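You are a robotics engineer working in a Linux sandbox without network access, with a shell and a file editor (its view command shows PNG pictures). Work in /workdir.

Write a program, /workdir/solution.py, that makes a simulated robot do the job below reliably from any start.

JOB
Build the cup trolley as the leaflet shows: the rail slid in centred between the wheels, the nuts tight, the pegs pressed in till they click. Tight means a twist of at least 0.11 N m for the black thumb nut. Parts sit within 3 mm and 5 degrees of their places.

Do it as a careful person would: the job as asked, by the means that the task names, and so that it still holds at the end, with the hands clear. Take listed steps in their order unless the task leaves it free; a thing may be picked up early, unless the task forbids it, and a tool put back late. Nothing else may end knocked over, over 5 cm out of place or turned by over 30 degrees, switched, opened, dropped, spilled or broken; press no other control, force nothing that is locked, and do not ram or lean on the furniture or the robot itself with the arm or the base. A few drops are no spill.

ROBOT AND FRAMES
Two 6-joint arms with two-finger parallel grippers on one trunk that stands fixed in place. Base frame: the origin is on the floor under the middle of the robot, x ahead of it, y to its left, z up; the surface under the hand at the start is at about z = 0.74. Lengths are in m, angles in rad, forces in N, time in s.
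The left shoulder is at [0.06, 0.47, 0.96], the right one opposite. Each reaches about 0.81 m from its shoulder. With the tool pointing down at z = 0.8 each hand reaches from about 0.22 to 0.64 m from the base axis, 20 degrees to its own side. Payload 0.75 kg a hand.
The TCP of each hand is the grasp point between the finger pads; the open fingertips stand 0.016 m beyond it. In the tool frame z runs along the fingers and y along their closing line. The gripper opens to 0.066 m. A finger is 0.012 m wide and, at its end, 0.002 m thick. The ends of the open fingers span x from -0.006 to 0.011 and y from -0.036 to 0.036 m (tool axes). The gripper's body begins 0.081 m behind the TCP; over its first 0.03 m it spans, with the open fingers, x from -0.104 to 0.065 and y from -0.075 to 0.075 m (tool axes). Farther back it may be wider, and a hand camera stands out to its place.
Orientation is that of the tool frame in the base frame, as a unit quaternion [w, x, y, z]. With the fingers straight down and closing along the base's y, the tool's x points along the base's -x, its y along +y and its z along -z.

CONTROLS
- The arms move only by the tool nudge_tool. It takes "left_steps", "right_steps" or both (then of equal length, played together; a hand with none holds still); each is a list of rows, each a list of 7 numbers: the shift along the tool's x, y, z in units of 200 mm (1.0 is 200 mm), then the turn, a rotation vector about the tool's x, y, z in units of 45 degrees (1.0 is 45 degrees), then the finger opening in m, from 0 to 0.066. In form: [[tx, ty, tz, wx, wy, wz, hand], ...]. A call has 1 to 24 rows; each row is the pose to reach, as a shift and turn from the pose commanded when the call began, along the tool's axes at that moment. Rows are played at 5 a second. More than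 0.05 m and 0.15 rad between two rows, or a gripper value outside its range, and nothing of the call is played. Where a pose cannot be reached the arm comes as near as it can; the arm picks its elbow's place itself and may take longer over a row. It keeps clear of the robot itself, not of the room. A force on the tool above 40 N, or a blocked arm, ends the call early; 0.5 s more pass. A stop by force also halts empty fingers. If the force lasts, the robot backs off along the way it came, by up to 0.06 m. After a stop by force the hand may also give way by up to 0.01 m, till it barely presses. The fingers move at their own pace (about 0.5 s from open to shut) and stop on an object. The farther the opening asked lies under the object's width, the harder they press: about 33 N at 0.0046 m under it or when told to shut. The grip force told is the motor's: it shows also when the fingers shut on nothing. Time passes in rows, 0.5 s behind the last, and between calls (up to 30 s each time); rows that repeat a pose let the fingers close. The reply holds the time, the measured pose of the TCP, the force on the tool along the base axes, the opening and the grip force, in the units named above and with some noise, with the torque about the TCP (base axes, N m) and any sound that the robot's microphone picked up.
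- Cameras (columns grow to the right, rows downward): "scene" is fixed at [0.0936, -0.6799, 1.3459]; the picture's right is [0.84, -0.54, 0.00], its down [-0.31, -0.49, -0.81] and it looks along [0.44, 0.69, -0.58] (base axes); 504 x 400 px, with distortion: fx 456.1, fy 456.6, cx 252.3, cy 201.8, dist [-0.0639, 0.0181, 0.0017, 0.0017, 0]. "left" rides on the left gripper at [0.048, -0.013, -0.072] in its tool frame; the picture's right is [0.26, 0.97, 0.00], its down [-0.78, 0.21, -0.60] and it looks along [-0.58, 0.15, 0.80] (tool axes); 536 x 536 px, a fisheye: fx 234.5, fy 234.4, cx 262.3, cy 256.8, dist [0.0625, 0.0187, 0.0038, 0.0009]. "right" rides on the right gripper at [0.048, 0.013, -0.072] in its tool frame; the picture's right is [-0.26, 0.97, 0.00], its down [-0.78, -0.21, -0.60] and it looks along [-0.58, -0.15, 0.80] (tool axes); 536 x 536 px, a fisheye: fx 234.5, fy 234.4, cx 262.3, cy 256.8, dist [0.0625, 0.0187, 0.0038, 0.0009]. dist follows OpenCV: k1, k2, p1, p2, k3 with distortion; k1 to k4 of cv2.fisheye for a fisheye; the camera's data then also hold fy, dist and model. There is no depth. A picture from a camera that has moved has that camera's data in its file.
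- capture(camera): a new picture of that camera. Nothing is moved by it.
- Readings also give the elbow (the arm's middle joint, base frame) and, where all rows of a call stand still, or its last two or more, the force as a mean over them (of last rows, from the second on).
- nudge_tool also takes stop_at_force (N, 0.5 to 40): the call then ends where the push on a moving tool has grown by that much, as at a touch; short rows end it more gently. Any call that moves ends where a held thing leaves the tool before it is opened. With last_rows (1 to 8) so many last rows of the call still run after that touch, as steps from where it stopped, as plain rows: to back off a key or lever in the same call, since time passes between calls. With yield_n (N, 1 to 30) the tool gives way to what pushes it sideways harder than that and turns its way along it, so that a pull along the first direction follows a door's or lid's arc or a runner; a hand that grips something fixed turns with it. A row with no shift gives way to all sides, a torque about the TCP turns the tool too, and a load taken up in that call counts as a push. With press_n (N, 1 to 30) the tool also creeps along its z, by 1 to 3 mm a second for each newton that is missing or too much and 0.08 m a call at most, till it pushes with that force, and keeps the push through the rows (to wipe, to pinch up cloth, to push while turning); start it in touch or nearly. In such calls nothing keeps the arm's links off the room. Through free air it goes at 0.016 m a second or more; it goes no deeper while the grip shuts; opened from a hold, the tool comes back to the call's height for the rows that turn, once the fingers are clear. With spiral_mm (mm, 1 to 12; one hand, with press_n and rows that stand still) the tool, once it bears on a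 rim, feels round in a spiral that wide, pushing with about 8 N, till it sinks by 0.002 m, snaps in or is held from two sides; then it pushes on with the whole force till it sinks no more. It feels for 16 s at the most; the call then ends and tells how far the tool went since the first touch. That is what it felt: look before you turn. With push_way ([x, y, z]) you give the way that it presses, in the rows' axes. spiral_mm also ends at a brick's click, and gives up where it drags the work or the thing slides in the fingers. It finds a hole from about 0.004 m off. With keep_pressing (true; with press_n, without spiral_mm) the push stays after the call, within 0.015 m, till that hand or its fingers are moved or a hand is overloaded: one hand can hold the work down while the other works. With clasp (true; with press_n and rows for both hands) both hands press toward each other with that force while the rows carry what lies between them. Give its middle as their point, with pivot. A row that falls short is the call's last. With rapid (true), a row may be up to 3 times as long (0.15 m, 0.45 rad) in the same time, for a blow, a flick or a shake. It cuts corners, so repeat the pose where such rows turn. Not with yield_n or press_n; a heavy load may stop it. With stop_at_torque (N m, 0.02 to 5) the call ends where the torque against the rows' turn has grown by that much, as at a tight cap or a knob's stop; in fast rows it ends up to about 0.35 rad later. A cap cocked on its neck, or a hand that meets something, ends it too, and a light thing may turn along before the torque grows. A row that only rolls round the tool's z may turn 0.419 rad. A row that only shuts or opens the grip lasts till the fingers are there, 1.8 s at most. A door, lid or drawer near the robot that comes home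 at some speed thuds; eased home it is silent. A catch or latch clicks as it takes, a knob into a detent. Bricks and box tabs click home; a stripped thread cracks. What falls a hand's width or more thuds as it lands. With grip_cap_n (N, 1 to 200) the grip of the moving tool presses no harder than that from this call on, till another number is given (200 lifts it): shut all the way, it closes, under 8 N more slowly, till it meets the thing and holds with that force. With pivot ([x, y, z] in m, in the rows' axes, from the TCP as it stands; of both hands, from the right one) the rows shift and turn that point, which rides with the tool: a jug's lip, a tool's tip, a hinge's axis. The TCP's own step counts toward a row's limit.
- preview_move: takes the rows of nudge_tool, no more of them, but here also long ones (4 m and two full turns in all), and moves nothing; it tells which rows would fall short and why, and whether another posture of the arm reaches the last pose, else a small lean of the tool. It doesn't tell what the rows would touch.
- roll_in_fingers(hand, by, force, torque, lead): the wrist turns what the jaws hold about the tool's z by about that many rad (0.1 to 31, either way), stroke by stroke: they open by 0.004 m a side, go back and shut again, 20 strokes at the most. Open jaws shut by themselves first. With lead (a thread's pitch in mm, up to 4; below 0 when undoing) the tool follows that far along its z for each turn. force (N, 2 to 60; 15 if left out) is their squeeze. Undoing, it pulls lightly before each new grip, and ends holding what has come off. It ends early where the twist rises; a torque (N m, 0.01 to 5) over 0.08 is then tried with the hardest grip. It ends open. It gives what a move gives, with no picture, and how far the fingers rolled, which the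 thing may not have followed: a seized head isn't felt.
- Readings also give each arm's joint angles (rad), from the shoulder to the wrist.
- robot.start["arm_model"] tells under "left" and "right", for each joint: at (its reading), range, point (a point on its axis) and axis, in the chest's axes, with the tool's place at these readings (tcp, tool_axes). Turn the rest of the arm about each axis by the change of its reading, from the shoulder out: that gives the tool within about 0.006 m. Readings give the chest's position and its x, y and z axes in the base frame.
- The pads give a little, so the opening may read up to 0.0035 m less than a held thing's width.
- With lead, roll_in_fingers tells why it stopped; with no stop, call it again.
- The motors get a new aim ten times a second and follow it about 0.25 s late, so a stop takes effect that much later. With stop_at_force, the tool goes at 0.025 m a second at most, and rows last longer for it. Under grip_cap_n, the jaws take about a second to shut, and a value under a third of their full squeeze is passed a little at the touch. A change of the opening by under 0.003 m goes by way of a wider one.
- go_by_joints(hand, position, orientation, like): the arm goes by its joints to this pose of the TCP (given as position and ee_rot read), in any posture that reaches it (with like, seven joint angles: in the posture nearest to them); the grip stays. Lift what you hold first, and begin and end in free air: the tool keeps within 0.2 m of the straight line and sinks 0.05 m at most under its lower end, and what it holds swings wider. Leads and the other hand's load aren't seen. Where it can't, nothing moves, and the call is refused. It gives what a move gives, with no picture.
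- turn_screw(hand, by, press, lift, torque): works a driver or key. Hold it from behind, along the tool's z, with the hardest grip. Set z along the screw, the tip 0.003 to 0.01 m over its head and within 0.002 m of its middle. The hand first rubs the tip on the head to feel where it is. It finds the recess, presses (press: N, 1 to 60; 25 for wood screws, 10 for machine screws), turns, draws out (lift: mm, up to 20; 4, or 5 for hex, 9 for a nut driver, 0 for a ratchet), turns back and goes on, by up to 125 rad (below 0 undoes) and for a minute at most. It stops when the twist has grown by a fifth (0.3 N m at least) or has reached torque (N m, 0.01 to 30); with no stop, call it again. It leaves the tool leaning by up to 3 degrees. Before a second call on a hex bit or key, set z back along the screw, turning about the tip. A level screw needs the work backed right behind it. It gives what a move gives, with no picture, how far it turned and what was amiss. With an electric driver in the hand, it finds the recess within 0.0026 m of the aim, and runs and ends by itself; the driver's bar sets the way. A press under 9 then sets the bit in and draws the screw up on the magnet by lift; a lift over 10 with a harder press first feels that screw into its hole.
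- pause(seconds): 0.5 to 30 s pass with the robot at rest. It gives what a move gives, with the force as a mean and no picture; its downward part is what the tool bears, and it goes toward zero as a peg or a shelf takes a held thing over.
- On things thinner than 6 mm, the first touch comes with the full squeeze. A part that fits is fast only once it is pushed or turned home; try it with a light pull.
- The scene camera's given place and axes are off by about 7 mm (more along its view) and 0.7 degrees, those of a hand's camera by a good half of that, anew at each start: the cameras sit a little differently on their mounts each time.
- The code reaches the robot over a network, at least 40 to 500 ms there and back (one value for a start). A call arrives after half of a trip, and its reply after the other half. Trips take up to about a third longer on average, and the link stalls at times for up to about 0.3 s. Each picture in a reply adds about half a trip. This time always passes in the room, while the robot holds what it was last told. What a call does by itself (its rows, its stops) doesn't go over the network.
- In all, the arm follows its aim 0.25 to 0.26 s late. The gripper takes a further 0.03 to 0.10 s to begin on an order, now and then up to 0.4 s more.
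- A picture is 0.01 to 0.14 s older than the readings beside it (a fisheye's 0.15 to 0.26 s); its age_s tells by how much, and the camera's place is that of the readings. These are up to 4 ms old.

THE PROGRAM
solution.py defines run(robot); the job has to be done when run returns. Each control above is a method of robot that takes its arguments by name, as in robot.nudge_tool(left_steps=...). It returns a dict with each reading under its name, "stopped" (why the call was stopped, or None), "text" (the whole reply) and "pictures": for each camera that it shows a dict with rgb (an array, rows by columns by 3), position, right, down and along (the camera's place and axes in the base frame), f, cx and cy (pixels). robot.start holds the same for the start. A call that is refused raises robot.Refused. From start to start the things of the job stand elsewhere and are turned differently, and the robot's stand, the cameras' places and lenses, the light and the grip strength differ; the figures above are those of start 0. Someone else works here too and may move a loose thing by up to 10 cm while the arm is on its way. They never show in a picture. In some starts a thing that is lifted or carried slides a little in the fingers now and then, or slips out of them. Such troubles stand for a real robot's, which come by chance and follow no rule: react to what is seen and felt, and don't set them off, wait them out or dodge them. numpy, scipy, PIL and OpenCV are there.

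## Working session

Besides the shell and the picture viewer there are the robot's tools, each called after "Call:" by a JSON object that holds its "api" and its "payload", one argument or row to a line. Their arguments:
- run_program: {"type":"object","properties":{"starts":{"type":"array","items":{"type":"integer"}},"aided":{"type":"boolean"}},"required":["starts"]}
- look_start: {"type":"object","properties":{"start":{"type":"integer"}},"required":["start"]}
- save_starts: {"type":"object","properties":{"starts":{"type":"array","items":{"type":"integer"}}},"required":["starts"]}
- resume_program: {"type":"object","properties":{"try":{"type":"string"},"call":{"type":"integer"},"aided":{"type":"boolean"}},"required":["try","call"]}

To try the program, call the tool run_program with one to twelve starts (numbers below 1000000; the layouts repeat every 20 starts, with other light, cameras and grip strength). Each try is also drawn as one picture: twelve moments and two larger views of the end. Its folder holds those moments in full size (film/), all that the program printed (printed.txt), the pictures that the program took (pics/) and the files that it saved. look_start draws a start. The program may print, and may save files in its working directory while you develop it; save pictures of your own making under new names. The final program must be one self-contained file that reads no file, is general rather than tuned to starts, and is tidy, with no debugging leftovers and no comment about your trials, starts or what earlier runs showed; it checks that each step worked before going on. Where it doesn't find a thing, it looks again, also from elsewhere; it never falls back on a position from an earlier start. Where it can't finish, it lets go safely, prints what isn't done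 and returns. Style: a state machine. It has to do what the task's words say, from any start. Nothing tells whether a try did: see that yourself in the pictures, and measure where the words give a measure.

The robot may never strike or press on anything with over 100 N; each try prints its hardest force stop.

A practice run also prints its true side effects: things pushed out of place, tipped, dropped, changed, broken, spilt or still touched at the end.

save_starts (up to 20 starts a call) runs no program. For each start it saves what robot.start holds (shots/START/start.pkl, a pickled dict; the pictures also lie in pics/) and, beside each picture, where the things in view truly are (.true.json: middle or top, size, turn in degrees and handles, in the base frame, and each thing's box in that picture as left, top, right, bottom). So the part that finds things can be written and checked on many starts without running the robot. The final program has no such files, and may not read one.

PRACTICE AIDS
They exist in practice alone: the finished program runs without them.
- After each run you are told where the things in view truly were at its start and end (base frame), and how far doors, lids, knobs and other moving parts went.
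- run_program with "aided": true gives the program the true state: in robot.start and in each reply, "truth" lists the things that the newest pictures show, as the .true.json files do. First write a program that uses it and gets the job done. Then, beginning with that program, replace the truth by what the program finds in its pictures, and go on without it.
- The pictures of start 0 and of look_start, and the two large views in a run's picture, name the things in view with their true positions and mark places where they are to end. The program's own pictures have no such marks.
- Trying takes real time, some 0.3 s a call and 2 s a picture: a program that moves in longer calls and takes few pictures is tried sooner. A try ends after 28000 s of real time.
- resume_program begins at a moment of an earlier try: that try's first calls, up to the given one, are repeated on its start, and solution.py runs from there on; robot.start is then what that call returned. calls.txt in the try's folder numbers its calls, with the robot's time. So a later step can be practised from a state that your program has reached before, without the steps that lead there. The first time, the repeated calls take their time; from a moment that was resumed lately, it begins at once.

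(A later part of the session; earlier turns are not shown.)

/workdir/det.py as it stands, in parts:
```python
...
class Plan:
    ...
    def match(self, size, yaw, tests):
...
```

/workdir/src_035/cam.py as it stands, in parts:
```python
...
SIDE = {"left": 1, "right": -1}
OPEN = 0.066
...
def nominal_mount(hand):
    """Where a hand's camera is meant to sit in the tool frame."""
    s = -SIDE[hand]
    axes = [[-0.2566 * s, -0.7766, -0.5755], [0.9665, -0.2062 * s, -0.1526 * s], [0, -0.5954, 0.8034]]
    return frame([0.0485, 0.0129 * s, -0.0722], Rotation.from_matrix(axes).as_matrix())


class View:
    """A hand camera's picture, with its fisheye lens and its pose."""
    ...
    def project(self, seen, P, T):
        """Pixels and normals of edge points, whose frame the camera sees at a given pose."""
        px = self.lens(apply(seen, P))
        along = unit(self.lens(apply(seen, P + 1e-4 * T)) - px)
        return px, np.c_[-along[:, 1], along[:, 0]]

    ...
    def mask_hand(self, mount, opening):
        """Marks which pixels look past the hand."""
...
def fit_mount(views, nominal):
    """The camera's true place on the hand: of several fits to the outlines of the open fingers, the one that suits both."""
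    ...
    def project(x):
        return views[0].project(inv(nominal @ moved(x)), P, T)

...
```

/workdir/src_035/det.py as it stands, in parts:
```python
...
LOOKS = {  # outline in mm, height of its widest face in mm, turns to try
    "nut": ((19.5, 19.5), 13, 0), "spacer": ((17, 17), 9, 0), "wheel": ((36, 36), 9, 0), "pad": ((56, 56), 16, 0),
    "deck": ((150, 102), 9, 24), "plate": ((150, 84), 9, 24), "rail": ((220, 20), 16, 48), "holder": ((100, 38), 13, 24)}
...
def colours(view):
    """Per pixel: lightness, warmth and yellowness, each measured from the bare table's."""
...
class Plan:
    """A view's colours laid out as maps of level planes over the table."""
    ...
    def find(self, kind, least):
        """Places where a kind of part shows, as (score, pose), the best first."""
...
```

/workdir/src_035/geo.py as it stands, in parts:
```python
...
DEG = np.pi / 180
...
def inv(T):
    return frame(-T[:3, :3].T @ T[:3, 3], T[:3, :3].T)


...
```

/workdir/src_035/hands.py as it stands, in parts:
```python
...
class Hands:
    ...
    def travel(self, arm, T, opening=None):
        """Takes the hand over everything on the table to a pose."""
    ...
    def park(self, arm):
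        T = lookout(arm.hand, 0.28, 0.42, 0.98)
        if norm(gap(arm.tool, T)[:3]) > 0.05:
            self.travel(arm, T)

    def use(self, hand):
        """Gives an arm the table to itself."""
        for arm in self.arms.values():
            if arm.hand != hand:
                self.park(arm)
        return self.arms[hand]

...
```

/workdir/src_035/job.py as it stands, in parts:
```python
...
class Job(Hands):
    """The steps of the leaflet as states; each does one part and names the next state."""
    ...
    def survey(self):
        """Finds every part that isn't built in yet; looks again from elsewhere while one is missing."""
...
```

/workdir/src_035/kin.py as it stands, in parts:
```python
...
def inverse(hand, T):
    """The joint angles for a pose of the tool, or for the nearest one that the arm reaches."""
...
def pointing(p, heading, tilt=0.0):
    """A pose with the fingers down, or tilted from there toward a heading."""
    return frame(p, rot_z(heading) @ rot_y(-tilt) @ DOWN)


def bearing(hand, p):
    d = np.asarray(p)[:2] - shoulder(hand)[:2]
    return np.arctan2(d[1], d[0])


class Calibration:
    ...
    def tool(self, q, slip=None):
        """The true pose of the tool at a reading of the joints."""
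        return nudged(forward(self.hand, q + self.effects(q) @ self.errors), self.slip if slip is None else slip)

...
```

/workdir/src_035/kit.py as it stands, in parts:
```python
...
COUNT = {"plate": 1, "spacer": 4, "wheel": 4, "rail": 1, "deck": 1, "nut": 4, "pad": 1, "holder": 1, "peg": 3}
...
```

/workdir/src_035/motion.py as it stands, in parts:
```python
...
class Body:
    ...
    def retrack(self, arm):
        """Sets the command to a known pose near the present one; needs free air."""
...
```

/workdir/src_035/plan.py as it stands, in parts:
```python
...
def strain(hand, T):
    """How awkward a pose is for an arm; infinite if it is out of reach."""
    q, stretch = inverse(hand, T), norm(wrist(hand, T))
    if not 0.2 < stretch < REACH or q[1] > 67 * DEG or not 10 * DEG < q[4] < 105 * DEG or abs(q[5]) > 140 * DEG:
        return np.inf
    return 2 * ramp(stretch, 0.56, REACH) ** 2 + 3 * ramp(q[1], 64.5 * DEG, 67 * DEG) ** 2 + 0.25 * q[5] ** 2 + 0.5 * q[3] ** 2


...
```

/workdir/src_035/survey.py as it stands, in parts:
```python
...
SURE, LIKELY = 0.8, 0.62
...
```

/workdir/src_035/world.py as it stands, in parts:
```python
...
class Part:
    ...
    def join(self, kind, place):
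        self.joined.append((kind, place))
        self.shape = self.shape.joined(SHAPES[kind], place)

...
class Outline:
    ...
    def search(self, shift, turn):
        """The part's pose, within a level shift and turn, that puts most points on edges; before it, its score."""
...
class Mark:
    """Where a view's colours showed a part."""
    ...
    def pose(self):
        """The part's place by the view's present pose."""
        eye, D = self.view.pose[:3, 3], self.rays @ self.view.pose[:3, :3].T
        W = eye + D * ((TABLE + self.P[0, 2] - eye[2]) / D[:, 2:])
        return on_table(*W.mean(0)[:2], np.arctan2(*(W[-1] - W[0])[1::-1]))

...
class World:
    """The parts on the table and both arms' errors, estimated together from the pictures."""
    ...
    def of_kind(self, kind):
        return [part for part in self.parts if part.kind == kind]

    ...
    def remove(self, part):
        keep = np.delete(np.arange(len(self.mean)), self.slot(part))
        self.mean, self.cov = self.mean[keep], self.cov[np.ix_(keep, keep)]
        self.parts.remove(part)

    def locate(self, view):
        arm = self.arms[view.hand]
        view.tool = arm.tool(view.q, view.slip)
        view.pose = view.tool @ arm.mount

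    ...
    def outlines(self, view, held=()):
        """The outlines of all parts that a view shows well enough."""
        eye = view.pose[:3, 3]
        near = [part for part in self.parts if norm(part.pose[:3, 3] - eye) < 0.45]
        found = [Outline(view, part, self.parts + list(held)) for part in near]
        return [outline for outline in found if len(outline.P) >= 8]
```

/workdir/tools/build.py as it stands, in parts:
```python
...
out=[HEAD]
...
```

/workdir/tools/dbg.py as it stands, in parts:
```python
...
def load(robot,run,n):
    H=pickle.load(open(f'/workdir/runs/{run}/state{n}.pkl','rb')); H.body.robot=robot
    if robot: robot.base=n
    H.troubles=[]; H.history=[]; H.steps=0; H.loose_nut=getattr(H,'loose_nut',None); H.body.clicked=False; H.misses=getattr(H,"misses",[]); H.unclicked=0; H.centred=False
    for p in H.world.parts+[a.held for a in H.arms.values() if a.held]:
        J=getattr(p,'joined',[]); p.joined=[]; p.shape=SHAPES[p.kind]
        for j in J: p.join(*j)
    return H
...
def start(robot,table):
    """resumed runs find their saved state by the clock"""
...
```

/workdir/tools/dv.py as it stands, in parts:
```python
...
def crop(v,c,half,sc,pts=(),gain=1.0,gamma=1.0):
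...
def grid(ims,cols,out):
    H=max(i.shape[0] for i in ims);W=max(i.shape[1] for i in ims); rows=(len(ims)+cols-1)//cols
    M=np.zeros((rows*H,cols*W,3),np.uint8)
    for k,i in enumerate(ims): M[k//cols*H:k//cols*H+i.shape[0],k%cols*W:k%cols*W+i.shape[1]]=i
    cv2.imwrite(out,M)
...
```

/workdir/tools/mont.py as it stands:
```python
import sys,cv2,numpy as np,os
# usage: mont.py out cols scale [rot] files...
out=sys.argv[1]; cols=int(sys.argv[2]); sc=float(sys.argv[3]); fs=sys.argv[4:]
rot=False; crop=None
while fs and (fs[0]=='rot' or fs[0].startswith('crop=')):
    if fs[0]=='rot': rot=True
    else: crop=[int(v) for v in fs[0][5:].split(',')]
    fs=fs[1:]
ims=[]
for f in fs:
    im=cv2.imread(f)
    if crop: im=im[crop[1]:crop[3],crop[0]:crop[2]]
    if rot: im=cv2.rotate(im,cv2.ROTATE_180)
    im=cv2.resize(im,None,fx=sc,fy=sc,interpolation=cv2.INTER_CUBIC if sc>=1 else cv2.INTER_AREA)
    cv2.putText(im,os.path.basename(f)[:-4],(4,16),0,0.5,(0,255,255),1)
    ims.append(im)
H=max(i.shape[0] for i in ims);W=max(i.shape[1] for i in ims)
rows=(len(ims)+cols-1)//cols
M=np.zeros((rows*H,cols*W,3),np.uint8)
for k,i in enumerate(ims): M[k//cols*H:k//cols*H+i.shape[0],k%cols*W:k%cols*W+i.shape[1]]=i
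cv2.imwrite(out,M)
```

```bash
cd /workdir; grep -hE '   nut 0|take nut' runs/033_start106/log.txt | cut -c1-190 | tail -40; python3 - <<'E'
import re,glob,numpy as np
for f in sorted(glob.glob('/workdir/runs/03[134]_*/log.txt')):
    cur=[]; out=[]
    for l in open(f):
        if l.startswith('   nut 0'):
            m=re.search(r'\] \[[^\]]*\] (.*)turned ([\d.]+)',l)
            if m: cur.append(([float(v) for v in re.sub(r'\[[^\]]*\]','',m.group(1)).split()],float(m.group(2))))
        if re.match(r'== \d+ nuts',l) and cur:
            out.append(' '.join(f'{c[-1]:.2f}'[1:]+('*'*(len(c)>1) if k else '') for k,(c,_) in enumerate(cur[-3:]))+f' ({len(cur)})'); cur=[]
    print(f.split('/')[-2][-3:],' | '.join(out))
E
```

```text
   nut 0.91 [-0.   0.2  3.7] [-0.3  0.5 -2. ] [14.0] 0.03 turned 27.5
   nut 0.90 [-0.1  0.2  2.6] [ 0.3  1.1 -2.6] [8.5] 0.02 turned 33.1
   nut 0.87 [0.2 0.4 2. ] [ 0.1  0.7 -1.9] [2.9] 0.01 0.02 0.06 0.04 0.03 0.03 0.12 0.27 turned 38.4
   nut 0.83 [0.5 0.4 0.8] [-2.  -0.6 -1.6] 0.12 turned 38.7
   nut 0.81 [0.5 0.2 0.7] [-0.6 -0.  -1.1] 0.12 0.10 0.14 turned 39.8
   nut 0.87 [0.5 0.2 0.6] [ 4.1  4.8 -1.1] 0.10 0.13 turned 40.5
 take nut [397.1 123.4] left cost 2.4 tilt 0 head -4
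   nut 0.84 [ 0.2 -0.2  5.3] [ 1.  -1.6  5.7] [28.5] 0.05 turned 10.8
   nut 0.90 [ 0.  -0.   4.4] [-1.   0.4 -1.7] [22.7] 0.02 turned 16.4
   nut 0.90 [-0.   0.1  3.1] [ 0.7 -0.3 -2.4] [14.5] 0.06 turned 22.0
   nut 0.88 [-0.1  0.1  2.3] [ 1.2  0.8 -1.9] [9.2] 0.02 turned 27.5
   nut 0.85 [ 0.1 -0.   1.7] [-0.2  0.1 -0.6] [5.4] 0.04 0.02 turned 33.1
   nut 0.88 [ 0.2 -0.1  1.1] [-0.5  0.3 -2.8] [1.6] -0.03 0.02 0.01 0.01 0.01 0.04 0.01 -0.00 0.06 0.02 0.07 0.23 turned 38.5
   nut 0.83 [ 0.1 -0.1  0.1] [ 0.3  0.3 -3.4] 0.23 turned 38.8
   nut 0.89 [ 0.2 -0.   0. ] [ 0.2  0.9 -1.2] 0.22 turned 39.2
 take nut [416.2  77.3] left cost 3.7 tilt 18 head 5
 take nut [460.7 -39.2] right cost 0.6 tilt 10 head 1
 take nut [ 422.6 -242.8] right cost 1.7 tilt 0 head 0
   nut 0.82 [ 0.  -0.   5.5] [0.9 3.3 1.8] [29.5] 0.01 turned 10.8
   nut 0.97 [-0.1  0.   4.7] [-0.1 -0.9 -1. ] [24.7] 0.04 turned 16.4
   nut 0.93 [-0.1  0.   3.8] [-0.5  0.2 -0.6] [18.7] -0.00 turned 22.0
   nut 0.95 [-0.1  0.   2.7] [-1.3 -1.  -2.4] [12.1] 0.03 turned 27.5
   nut 0.92 [-0.  0.  2.] [-0.9  0.2 -1.2] [7.7] 0.04 turned 33.1
   nut 0.80 [-0.   0.1  1.2] [-0.4  1.1  0.7] [2.2] 0.06 0.04 0.04 0.08 0.06 0.07 0.04 0.02 0.11 0.16 turned 38.5
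   nut 0.92 [0.  0.1 0.5] [-0.2 -0.3 -1. ] 0.10 0.09 0.12 0.12 turned 39.9
   nut 0.79 [0.  0.1 0.3] [-4.6  2.7 -1.4] 0.07 0.10 0.02 turned 40.9
   nut 0.80 [-0.1  0.1  0.1] [-6.   1.7 -0.8] 0.21 turned 41.2
   nut 0.88 [-0.   0.1  0. ] [-1.9 -0.8 -0.2] 0.20 turned 41.5
 take nut [460.8  97.2] left cost 3.6 tilt 18 head -7
 take nut [459.2 -38.3] right cost 0.6 tilt 10 head 7
 take nut [ 499.9 -240.1] right cost 1.7 tilt 0 head -3
   nut 0.86 [ 0.2 -0.1  5.9] [-0.   2.6  1.2] [30.8] -0.01 turned 10.8
   nut 0.93 [ 0.  -0.1  5.2] [ 0.3  0.1 -0.3] [25.2] 0.05 turned 16.4
   nut 0.93 [-0.  -0.1  4.3] [-0.4  0.3 -0.9] [19.6] 0.04 turned 22.0
   nut 0.92 [ 0.1 -0.   3.4] [ 0.2 -0.5 -1.5] [14.0] 0.05 turned 27.6
   nut 0.93 [ 0.1 -0.1  2.6] [ 0.1 -0.3 -2.4] [8.4] 0.01 turned 33.2
   nut 0.91 [-0.4 -0.3  1.7] [-1.4 -2.  -1.3] [2.8] 0.07 0.04 0.06 0.06 0.01 0.02 0.08 0.21 turned 38.4
   nut 0.88 [ 0.  -0.3  1.3] [-0.2 -0.6  0.2] 0.17 turned 38.8
   nut 0.86 [-0.3 -0.2  0.8] [-1.7 -0.5 -0.4] 0.20 turned 39.1
   nut 0.84 [-0.2 -0.3  0.6] [-1.  -0.7  0.8] 0.23 turned 39.4
t63 .21 .31* .25 (8) | .15 .26 .24 (8) | .18 .27* .28 (8) | .20 .33 .27 (8)
t64 .24 .31 .31 (8) | .13 .27 .24 (8) | .20 .20 .30 (8) | .20 .16 .36* (8)
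t68 
t69 .16 .16 .18 (8) | .19 .24 .21 (8) | .20 .24 .18 (8) | .24 .30 .23 (8)
t73 
t74 .17 .21 .19 (8) | .20 .24 .28 (8) | .13 .19 .22 (8) | .24 .31 .23 (9)
t75 .27 .15 .16 (8) | .15 .21 .18 (8) | .16 .21 .17 (8) | .13 .14 .19* (9)
t77 .21 .18 .39* (9) | .32 .26 .31 (9) | .29 .34 .34 (9) | .18 .20 .18 (9)
t78 .34 .38 .28 (9) | .24 .30 .40 (8) | .18 .37 .36 (8) | .14 .25 .37 (8)
t79 .16 .21 .40 (8) | .26 .23 .25 (8) | .21 .28 .30 (8) | .25 .37* .17 (8)
100 .26 .25 .17 (8) | .14 .26 .30 (8) | .12 .21 .25 (8) | .27 .36 .30 (9)
101 .20 .19 .15 (8) | .16 .29 .26 (8) | .20 .27 .17 (8) | .20 .17 .18 (8)
102 .14 .26 .24 (8) | .32 .26 .26 (9) | .23 .15 .18 (8) | .20 .14 .20 (9)
105 .17 .32* .31 (8) | .18 .21* .24 (8) | .19 .18 .26* (8) | .18 .23 .24 (8)
106 .12 .14* .13* (9) | .23 .23 .22 (8) | .02 .21 .20 (10) | .17 .20 .23 (9)
107 .19 .19 .19 (8) | .28 .32 .30 (8) | .21 .24 .25 (8) | .19 .29* .24 (9)
110 .28 .20 .20 (8) | .24 .24 .21 (8) | .22 .14 .13* (8) | .15 .18 .15 (8)
111 .14 .22 .13 (8) | .16 .22 .18 (8) | .14 .19 .25* (8) | .17 .23 .19 (9)
112 .13 .24 .25 (8) | .17 .21 .21 (8) | .14 .15 .21 (8) | .24 .27* .19 (8)
116 .22 .24 .16 (10) | .26 .26 .22 (8) | .16 .23 .17 (8) | .12 .23 .25 (9)
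123 .25 .27 .23 (9) | .28 .20 .23 (8) | .16 .31 .31 (8) | .18 .20 .16 (8)
124 .16 .26 .25 (8) | .12 .22 .24 (8) | .13 .20 .27 (8) | .22 .20 .20 (9)
126 .19 .15 .21 (9) | .16 .14 .29 (8) | .18 .32 .22 (8) | .32 .20 .24 (8)
128 .24 .36* .31 (8) | .26 .31 .36 (9) | .18 .26 .13 (8) | .29 .27 .32 (9)
129 
133 .20 .25 .18 (8) | .22 .25 .24 (8) | .23 .25 .22 (8) | .21 .17 .26 (8)
134 .21 .17 .19 (8) | .18 .27 .32 (8) | .25 .22 .24 (8) | .14 .33* .19 (9)
135 .24 .24 .20 (8) | .21 .15 .13 (8) | .23 .12 .17* (8) | .25 .22 .25 (8)
137 .23 .26 .28 (9) | .14 .24 .26 (8) | .26 .25 .32 (8) | .25 .30 .21 (8)
138 .28 .23 .27 (9) | .23 .30 .33 (8) | .34 .33 .28 (9) | .16 .34 .26 (8)
139 .16 .12 .22 (8) | .21 .15 .19 (8) | .26 .23 .23 (8) | .14 .22 .20 (8)
```

```bash
cd /workdir; awk '$4!="capture"{p=$0} {d=$2-t; t=$2; if(d>12) print $0, d}' runs/035_start145/calls.txt | head -20; ls runs/035_start145/pics | grep png | head -80 | tr '\n' ' '
```

```text
25 73.8 s nudge_tool 33.7
107 260.9 s nudge_tool 20.4
000_left.png 000_right.png 000_scene.png 005_right.png 007_right.png 010_right.png 012_right.png 015_right.png 020_left.png 023_left.png 025_left.png 027_left.png 030_left.png 033_left.png 043_left.png 046_left.png 058_left.png 062_right.png 072_right.png 076_left.png 080_left.png 085_left.png 087_left.png 093_left.png 102_left.png 104_left.png 110_right.png 112_right.png 115_right.png 117_right.png 119_right.png 123_left.png 125_left.png 127_left.png 129_left.png 132_left.png 135_left.png 147_right.png 149_right.png 151_right.png 154_right.png 166_right.png 170_left.png 176_left.png 184_left.png 188_right.png 195_right.png 205_right.png 207_right.png 212_right.png 220_right.png 222_right.png 228_right.png 235_right.png 238_right.png 243_right.png 251_right.png 253_right.png 258_right.png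 267_right.png 269_right.png 274_right.png 282_right.png 284_right.png 288_right.png 291_right.png 296_right.png 300_right.png 302_right.png 305_right.png 310_right.png 318_right.png 321_left.png 324_left.png 326_left.png 328_left.png 331_left.png 336_left.png 339_left.png 341_left.png 
```

```bash
cd /workdir/runs/035_start145; sed -n 60,180p calls.txt | awk '{printf "%s:%s:%s ",$1,$2,substr($4,1,3)}'; cd pics; python3 /workdir/tools/mont.py /workdir/v/a.png 5 0.58 076_left.png 080_left.png 085_left.png 087_left.png 093_left.png 102_left.png 104_left.png 132_left.png 135_left.png 147_right.png 149_right.png 151_right.png 154_right.png 166_right.png 170_left.png 176_left.png 184_left.png 188_right.png 195_right.png 205_right.png
```

```text
60:149.0:nud 61:150.2:nud 62:150.4:cap 63:154.4:nud 64:156.5:nud 65:158.5:nud 66:158.6:cap 67:163.8:nud 68:164.0:cap 69:166.4:nud 70:167.7:nud 71:169.9:nud 72:173.5:nud 73:173.6:cap 74:175.5:nud 75:178.6:nud 76:182.2:nud 77:184.4:nud 78:186.1:nud 79:188.1:nud 80:188.2:cap 81:192.1:nud 82:192.2:cap 83:193.9:nud 84:196.1:nud 85:200.8:nud 86:205.2:nud 87:205.4:cap 88:209.1:nud 89:209.2:cap 90:212.1:nud 91:212.3:cap 92:215.2:nud 93:215.3:cap 94:218.4:nud 95:218.6:cap 96:222.5:nud 97:226.4:nud 98:226.5:cap 99:230.4:nud 100:230.5:cap 101:233.5:nud 102:233.6:cap 103:236.5:nud 104:236.7:cap 105:240.4:nud 106:240.5:cap 107:260.9:nud 108:261.1:cap 109:262.3:nud 110:263.1:nud 111:263.9:nud 112:264.8:nud 113:265.6:nud 114:266.8:nud 115:268.5:nud 116:270.6:nud 117:275.5:nud 118:278.5:nud 119:278.7:cap 120:281.4:nud 121:281.5:cap 122:284.0:nud 123:284.1:cap 124:290.7:nud 125:290.8:cap 126:293.7:nud 127:295.1:nud 128:296.5:nud 129:298.0:nud 130:299.2:nud 131:301.2:nud 132:303.9:nud 133:306.3:nud 134:307.6:nud 135:309.6:nud 136:309.7:cap 137:314.2:nud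 138:315.1:go_ 139:319.9:nud 140:320.1:cap 141:322.7:nud 142:323.9:nud 143:326.1:nud 144:329.6:nud 145:329.8:cap 146:331.6:nud 147:334.6:nud 148:338.1:nud 149:340.3:nud 150:341.9:nud 151:344.0:nud 152:344.1:cap 153:349.0:nud 154:349.8:go_ 155:352.9:nud 156:353.0:cap 157:355.4:nud 158:356.9:nud 159:358.2:nud 160:360.2:nud 161:364.4:nud 162:364.5:cap 163:366.2:nud 164:367.8:nud 165:370.9:nud 166:374.5:nud 167:380.0:nud 168:382.0:nud 169:383.2:nud 170:385.3:nud 171:385.4:cap 172:388.9:nud 173:389.1:cap 174:391.5:nud 175:392.7:nud 176:394.8:nud 177:398.1:nud 178:398.3:cap 179:400.1:nud 180:403.3:nud 
```

View /workdir/v/a.png

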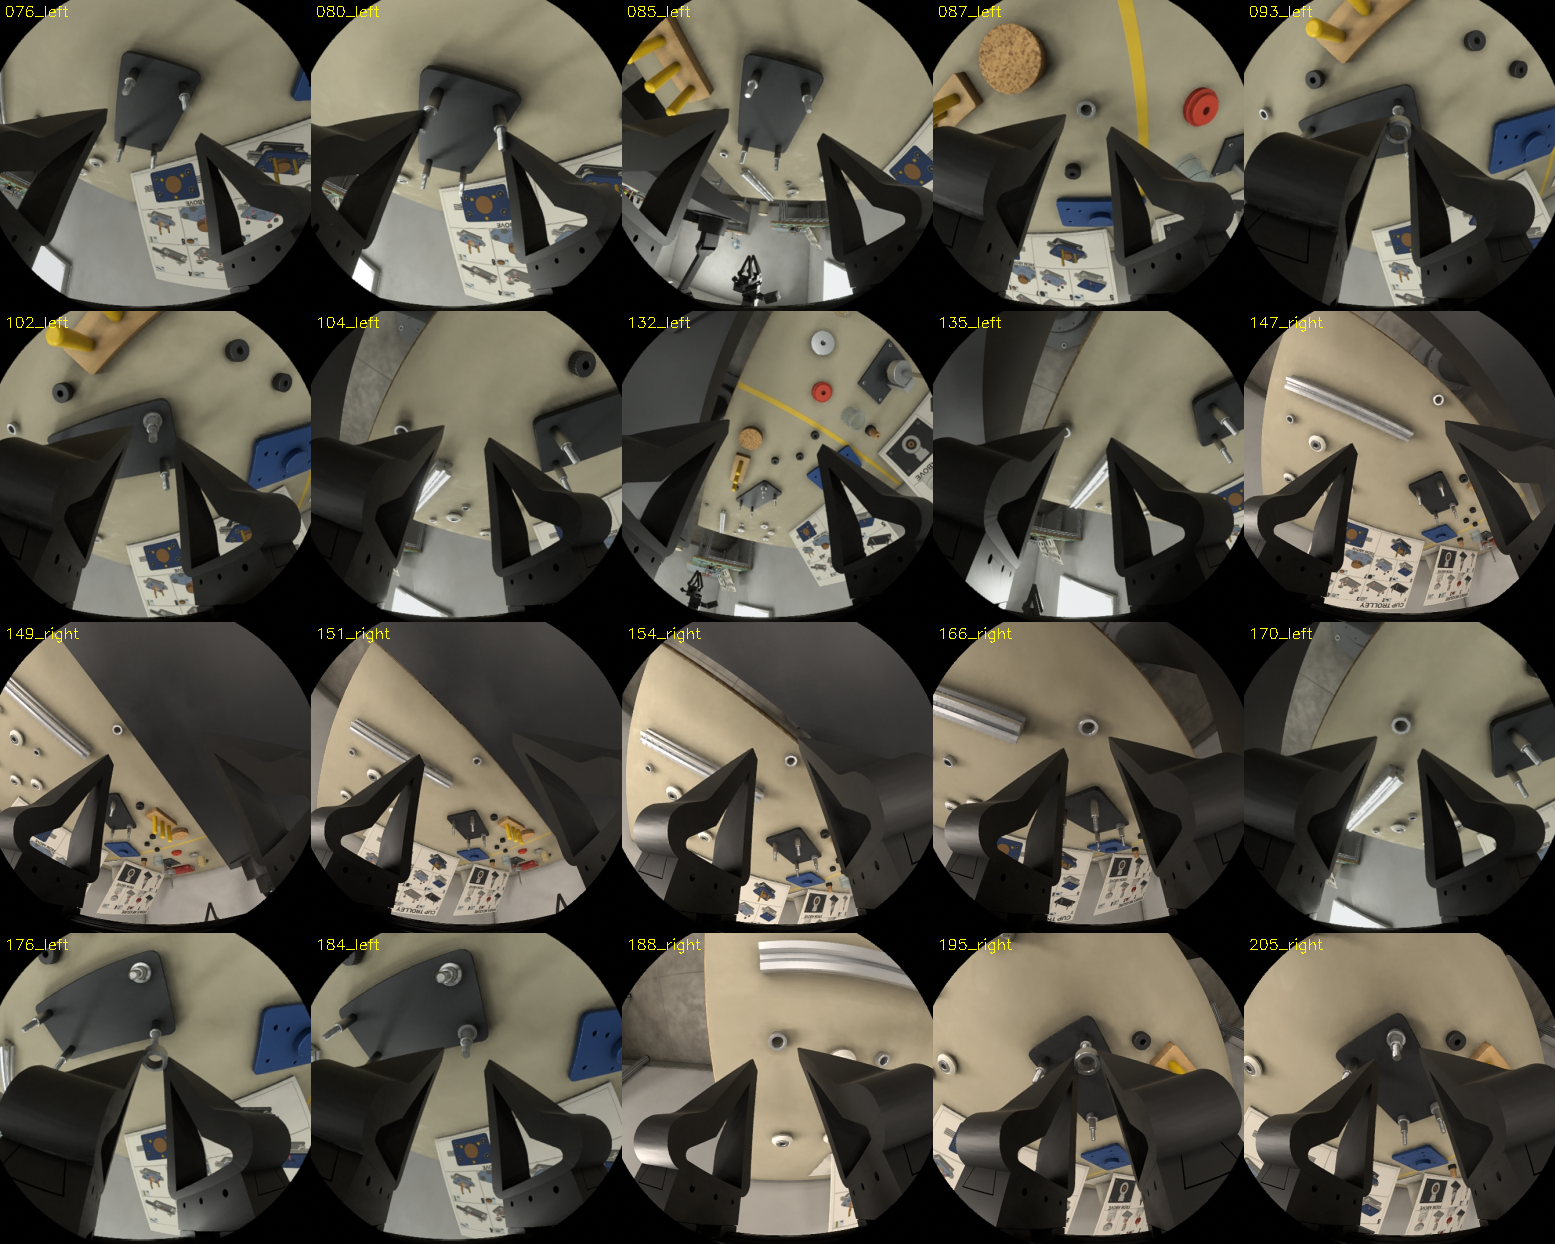

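```bash
cd /workdir; export PYTHONPATH=$PYTHONPATH:/workdir/tools OMP_NUM_THREADS=1 OPENBLAS_NUM_THREADS=1
cat > tools/pv.py <<'E'
"""views from a try's pics folder"""
from dbg import *
import glob,json
def pic(run,name):
    j=json.load(open(f'/workdir/runs/{run}/pics/{name}.json')); j['rgb']=cv2.imread(f'/workdir/runs/{run}/pics/{name}.png')[...,::-1]; return j
def names(run): return [f.split('/')[-1][:-4] for f in sorted(glob.glob(f'/workdir/runs/{run}/pics/*.png')) if '000_' not in f]
def pview(W,run,name,opening=OPEN):
    v=View(pic(run,name)); v.hand=name.split('_')[1]; v.slip=np.zeros(6); v.opening=opening; v.q=inverse(v.hand,v.pose@inv(nominal_mount(v.hand)))
    v.mask_hand(W.arms[v.hand].mount,opening); W.locate(v); return v
def round_(W,run,N,first=False):
    views=[]
    for hand,order in (('right',1),('left',-1)):
        seen=[pview(W,run,n) for n in N if hand in n]
        if first: W.arms[hand].mount=fit_mount(seen,nominal_mount(hand))
        views+=seen[::-order]
    for view in views:
        view.mask_hand(W.arms[view.hand].mount,OPEN); W.locate(view); view.colours,plan=colours(view),Plan(view)
        view.marks=[Mark(view,kind,*f) for kind in LOOKS for f in plan.find(kind,LIKELY)]
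    return views
def show(W,kinds=None): print([(p.kind,(p.xy*1e3).round().astype(int).tolist(),round(float(getattr(p,'worth',0)),2)) for p in W.parts if not kinds or p.kind in kinds])
E
cat > /tmp/r12.py <<'E'
from pv import *
run='035_start145'; N=names(run); W=World()
G=survey(W,round_(W,run,N[:10],True),COUNT,[],[]); show(W,['spacer','plate','rail','nut'])
i=N.index('110_right'); 
for p in W.of_kind('plate'): W.remove(p)
V=round_(W,run,N[i:i+10]); G=survey(W,V,COUNT,[],[]); show(W,['spacer','plate','rail','nut'])
for v in V: print(v.hand,[((m.pose()[:2,3]*1e3).round().tolist(),round(m.score,2)) for m in v.marks if m.kind=='spacer' and m.pose()[0,3]<0.33 and m.pose()[1,3]<0])
ims=[]
for n in ('104_left','135_left','147_right','166_right','170_left'):
    v=pview(W,run,n,0.0306); print(n,v.tool[:3,3]*1e3); ims.append(crop(v,(262,215),150,1.7,[np.vstack([o.project()[0] for o in W.outlines(v)])],gamma=0.75))
grid(ims,3,'/workdir/v/a.png')
E
python3 /tmp/r12.py
```

```text
   peg 0.99
   peg 0.93
   peg 0.91
[('nut', [299, 24], 1.0), ('nut', [437, 109], 1.0), ('spacer', [344, -67], 0.96), ('spacer', [270, -78], 0.97), ('spacer', [373, 44], 0.94), ('spacer', [400, -220], 0.96), ('plate', [503, -39], 0.79), ('rail', [314, -251], 0.85), ('nut', [410, 224], 1.0), ('nut', [408, 294], 0.99)]
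   peg 1.00
   peg 0.94
   peg 0.81
[('nut', [300, 24], 1.0), ('spacer', [401, -220], 0.97), ('rail', [316, -255], 0.88), ('nut', [411, 224], 1.0), ('nut', [409, 294], 1.0), ('plate', [382, 19], 0.8), ('spacer', [401, -343], 0.94), ('spacer', [224, -151], 0.91), ('nut', [361, 181], 1.0)]
right [([298.0, -154.0], 0.65)]
right []
right []
right []
right [([224.0, -152.0], 1.0)]
left [([224.0, -151.0], 1.0)]
left []
left []
left []
left []
104_left [270.4 -77.2 799.4]
135_left [229.  -99.6 817.2]
147_right [ 267.4 -195.6  889.3]
166_right [264.2 -99.5 793.5]
170_left [ 261.9 -100.6  799.5]
```

View /workdir/v/a.png

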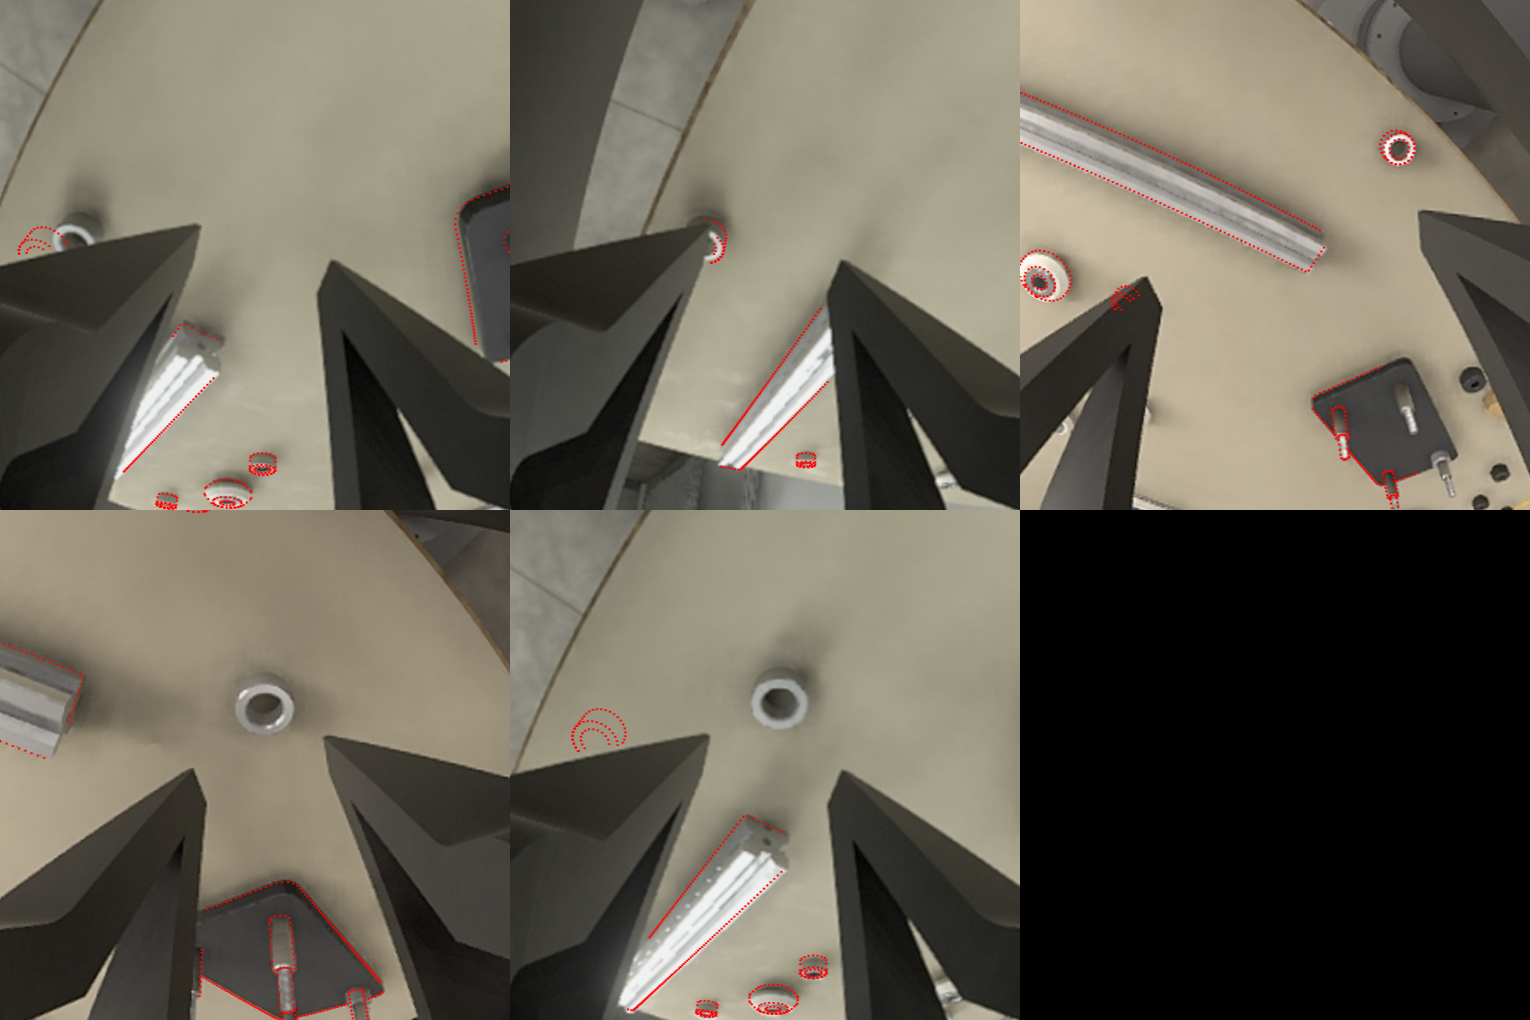

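```bash
cd /workdir; cat > solution.py <<'E'
import sys; sys.path.insert(0,'/workdir/tools')
from dbg import *
def prev(robot,arm,poses):
    rows=arm.rows([inverse(arm.hand,T) for T in poses])
    return robot.preview_move(**{arm.hand+'_steps':rows})
def run(robot):
    H=Job(robot); H.park(H.arms['right']); arm=H.arms['left']; H.body.retrack(arm); arm.opening=0.031
    p=(0.33,0.0,0.85); H.travel(arm,pointing(p,bearing('left',p)))
    for y,tilt in ((-0.15,18),(-0.05,0),(0.1,0)):
        r=prev(robot,arm,[pointing((x,y,0.752),bearing('left',(x,y)),tilt*DEG) for x in np.arange(0.32,0.2,-0.005)][:24])
        print(y,{k:v for k,v in r.items() if k not in('pictures',)})
E
```

```text
(no output)
```

Call:
{"api": "run_program", "payload": {
  "starts": [145]
}}

```text
start 145: the program ran to its end; ended at 7 s after 6 calls; force stops 0; side effects: none; picture: runs/036_start145/film.png
truly, at the start (base frame, m): black axle plate middle [0.501, -0.038, 0.768], turned -48.0 degrees; aluminium spacer middle [0.343, -0.065, 0.744], turned 129.0 degrees; white rail wheel middle [0.493, -0.17, 0.748], turned -98.0 degrees; aluminium spacer middle [0.398, -0.217, 0.744], turned 9.0 degrees; white rail wheel middle [0.412, -0.272, 0.748], turned -146.0 degrees; aluminium spacer middle [0.371, 0.046, 0.744], turned 126.0 degrees; white rail wheel middle [0.566, -0.31, 0.748], turned -53.0 degrees; aluminium spacer middle [0.268, -0.076, 0.744], turned 115.0 degrees; white rail wheel middle [0.552, -0.22, 0.748], turned -83.0 degrees; slotted aluminium rail middle [0.313, -0.252, 0.75], turned -80.0 degrees; blue trolley deck middle [0.533, 0.235, 0.752], turned -106.0 degrees; cork cup pad middle [0.275, 0.215, 0.748], turned -168.0 degrees; black thumb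 nut middle [0.407, 0.294, 0.747], turned -125.0 degrees; black thumb nut middle [0.409, 0.225, 0.747], turned -89.0 degrees; black thumb nut middle [0.298, 0.025, 0.747], turned -89.0 degrees; black thumb nut middle [0.435, 0.11, 0.747], turned -122.0 degrees
truly, at the end (base frame, m): black axle plate middle [0.501, -0.038, 0.768], turned -48.0 degrees; aluminium spacer middle [0.343, -0.065, 0.744], turned 129.0 degrees; white rail wheel middle [0.493, -0.17, 0.748], turned -98.0 degrees; aluminium spacer middle [0.398, -0.217, 0.744], turned 9.0 degrees; white rail wheel middle [0.412, -0.272, 0.748], turned -146.0 degrees; aluminium spacer middle [0.371, 0.046, 0.744], turned 126.0 degrees; white rail wheel middle [0.566, -0.31, 0.748], turned -53.0 degrees; aluminium spacer middle [0.268, -0.076, 0.744], turned 115.0 degrees; white rail wheel middle [0.552, -0.22, 0.748], turned -83.0 degrees; slotted aluminium rail middle [0.313, -0.252, 0.75], turned -80.0 degrees; blue trolley deck middle [0.533, 0.235, 0.752], turned -106.0 degrees; cork cup pad middle [0.275, 0.215, 0.748], turned -168.0 degrees; black thumb nut middle [0.407, 0.294, 0.747], turned -125.0 degrees; black thumb nut middle [0.409, 0.225, 0.747], turned -89.0 degrees; black thumb nut middle [0.298, 0.025, 0.747], turned -89.0 degrees; black thumb nut middle [0.435, 0.11, 0.747], turned -122.0 degrees
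-0.15 {'stopped': None, 'text': 'left hand would fall short: row 1, 2, 3, 4, 5, 6, 7, 8, 14, 15, 16, 17, 18, 19, 20, 21, 22, 23, 24 (row 1: joint 2 at its end (1 is at the shoulder); short by 0.018 m and 0.035 rad; no clear posture reaches the last pose from here)', 'left hand would fall short': 'row 1, 2, 3, 4, 5, 6, 7, 8, 14, 15, 16, 17, 18, 19, 20, 21, 22, 23, 24 (row 1: joint 2 at its end (1 is at the shoulder); short by 0.018 m and 0.035 rad; no clear posture reaches the last pose from here)'}
-0.05 {'stopped': None, 'text': "left hand would fall short: row 15, 16, 17, 18, 19, 20, 21, 22, 23, 24 (row 15: the arm would meet the robot's body; short by 0.003 m and 0.0 rad; no clear posture reaches the last pose from here; it does with the tool turned by [-0.14, 0.506, 0.0] rad about the base axes)", 'left hand would fall short': "row 15, 16, 17, 18, 19, 20, 21, 22, 23, 24 (row 15: the arm would meet the robot's body; short by 0.003 m and 0.0 rad; no clear posture reaches the last pose from here; it does with the tool turned by [-0.14, 0.506, 0.0] rad about the base axes)"}
0.1 {'stopped': None, 'text': "left hand would fall short: row 16, 17, 18, 19, 20, 21, 22, 23, 24 (row 16: the arm would meet the robot's body; short by 0.006 m and 0.017 rad; no clear posture reaches the last pose from here; it does with the tool turned by [-0.192, 0.489, 0.0] rad about the base axes)", 'left hand would fall short': "row 16, 17, 18, 19, 20, 21, 22, 23, 24 (row 16: the arm would meet the robot's body; short by 0.006 m and 0.017 rad; no clear posture reaches the last pose from here; it does with the tool turned by [-0.192, 0.489, 0.0] rad about the base axes)"}
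```

```bash
cd /workdir; cat > solution.py <<'E'
import sys; sys.path.insert(0,'/workdir/tools')
from dbg import *
import re
def prev(robot,arm,poses):
    rows=arm.rows([inverse(arm.hand,T) for T in poses])
    return robot.preview_move(**{arm.hand+'_steps':rows})
def run(robot):
    H=Job(robot); rng=np.random.default_rng(0); out=[]; t0=time.time()
    for hand in SIDE:
        arm=H.use(hand); H.body.retrack(arm); p=(0.36,0.12*SIDE[hand],0.87); H.travel(arm,pointing(p,bearing(hand,p)))
        n=0
        while n<(260 if hand=='left' else 140) and time.time()-t0<500:
            y=rng.uniform(-0.2,0.42)*SIDE[hand]; z=rng.choice([0.752,0.752,0.77,0.79,0.82,0.86,0.9,0.95]); tilt=rng.choice([0,0,0,10,18,25,37])*DEG
            head=bearing(hand,(0.25,y))+rng.uniform(-140,140)*DEG*(1 if tilt==0 else 0.5); arm.opening=float(rng.choice([0.02,0.03,0.066]))
            xs=np.arange(0.325,0.14,-0.008)[:24]; P=[pointing((x,y,z),head,tilt) for x in xs]
            ok=[np.isfinite(strain(hand,T)) for T in P]; P=[T for T,o in zip(P,ok) if o]
            if len(P)<12: continue
            n+=1
            try: r=prev(robot,arm,P)['text']
            except robot.Refused as e: r='REFUSED '+str(e)
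            out.append((hand,P,arm.opening,r))
        arm.opening=OPEN
    pickle.dump(out,open('/workdir/maps/chest.pkl','wb')); print(len(out),time.time()-t0)
    import collections; print(collections.Counter(re.sub(r'[\d.,\[\]-]+','',o[3].split('(row')[-1].split(';')[0]) for o in out))
    print(robot.start['arm_model']['left'])
E
```

```text
(no output)
```

Call:
{"api": "run_program", "payload": {
  "starts": [145]
}}

```text
start 145: the program ran to its end; ended at 69 s after 406 calls; force stops 0; side effects: none; picture: runs/037_start145/film.png
truly, at the start (base frame, m): black axle plate middle [0.501, -0.038, 0.768], turned -48.0 degrees; aluminium spacer middle [0.343, -0.065, 0.744], turned 129.0 degrees; white rail wheel middle [0.493, -0.17, 0.748], turned -98.0 degrees; aluminium spacer middle [0.398, -0.217, 0.744], turned 9.0 degrees; white rail wheel middle [0.412, -0.272, 0.748], turned -146.0 degrees; aluminium spacer middle [0.371, 0.046, 0.744], turned 126.0 degrees; white rail wheel middle [0.566, -0.31, 0.748], turned -53.0 degrees; aluminium spacer middle [0.268, -0.076, 0.744], turned 115.0 degrees; white rail wheel middle [0.552, -0.22, 0.748], turned -83.0 degrees; slotted aluminium rail middle [0.313, -0.252, 0.75], turned -80.0 degrees; blue trolley deck middle [0.533, 0.235, 0.752], turned -106.0 degrees; cork cup pad middle [0.275, 0.215, 0.748], turned -168.0 degrees; black thumb nut middle [0.407, 0.294, 0.747], turned -125.0 degrees; black thumb nut middle [0.409, 0.225, 0.747], turned -89.0 degrees; black thumb nut middle [0.298, 0.025, 0.747], turned -89.0 degrees; black thumb nut middle [0.435, 0.11, 0.747], turned -122.0 degrees
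truly, at the end (base frame, m): black axle plate middle [0.501, -0.038, 0.768], turned -48.0 degrees; aluminium spacer middle [0.343, -0.065, 0.744], turned 129.0 degrees; white rail wheel middle [0.493, -0.17, 0.748], turned -98.0 degrees; aluminium spacer middle [0.398, -0.217, 0.744], turned 9.0 degrees; white rail wheel middle [0.412, -0.272, 0.748], turned -146.0 degrees; aluminium spacer middle [0.371, 0.046, 0.744], turned 126.0 degrees; white rail wheel middle [0.566, -0.31, 0.748], turned -53.0 degrees; aluminium spacer middle [0.268, -0.076, 0.744], turned 115.0 degrees; white rail wheel middle [0.552, -0.22, 0.748], turned -83.0 degrees; slotted aluminium rail middle [0.313, -0.252, 0.75], turned -80.0 degrees; blue trolley deck middle [0.533, 0.235, 0.752], turned -106.0 degrees; cork cup pad middle [0.275, 0.215, 0.748], turned -168.0 degrees; black thumb nut middle [0.407, 0.294, 0.747], turned -125.0 degrees; black thumb nut middle [0.409, 0.225, 0.747], turned -89.0 degrees; black thumb nut middle [0.298, 0.025, 0.747], turned -89.0 degrees; black thumb nut middle [0.435, 0.11, 0.747], turned -122.0 degrees
400 166.87966132164001
Counter({" : the arm would meet the robot's body": 213, 'every row is in reach': 186, " : the arm can't take that pose from this posture": 1})
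{'at': [1.04406, 0.17942, 0.0, 1.31982, 0.00017, 1.65387, 1.04091], 'range': [[-3.05433, 3.05433], [-1.81514, 1.22173], [0.0, 0.0], [0.03491, 3.10669], [-3.05433, 3.05433], [-1.8326, 2.19911], [-3.05433, 3.05433]], 'point': [[0.06, 0.47, -0.048], [0.06, 0.47, 0.0], [0.06, 0.47, 0.0], [0.1164, 0.3731, 0.2845], [0.2167, 0.2006, 0.2988], [0.2668, 0.1144, 0.306], [0.2662, 0.1154, 0.2012]], 'axis': [[0.0, 0.0, -1.0], [0.8644, 0.5028, 0.0], [0.0, 0.0, 0.0], [0.8644, 0.5028, 0.0], [-0.5015, 0.8622, -0.0714], [0.8644, 0.5028, -0.0002], [0.006, -0.01, 0.9999]], 'slides': [False, False, False, False, False, False, False], 'tcp': [0.2657, 0.1164, 0.1062], 'tool_axes': [[-1.0, 0.0023, 0.0052], [0.0024, 0.9999, 0.01], [-0.0052, 0.01, -0.9999]]}
```

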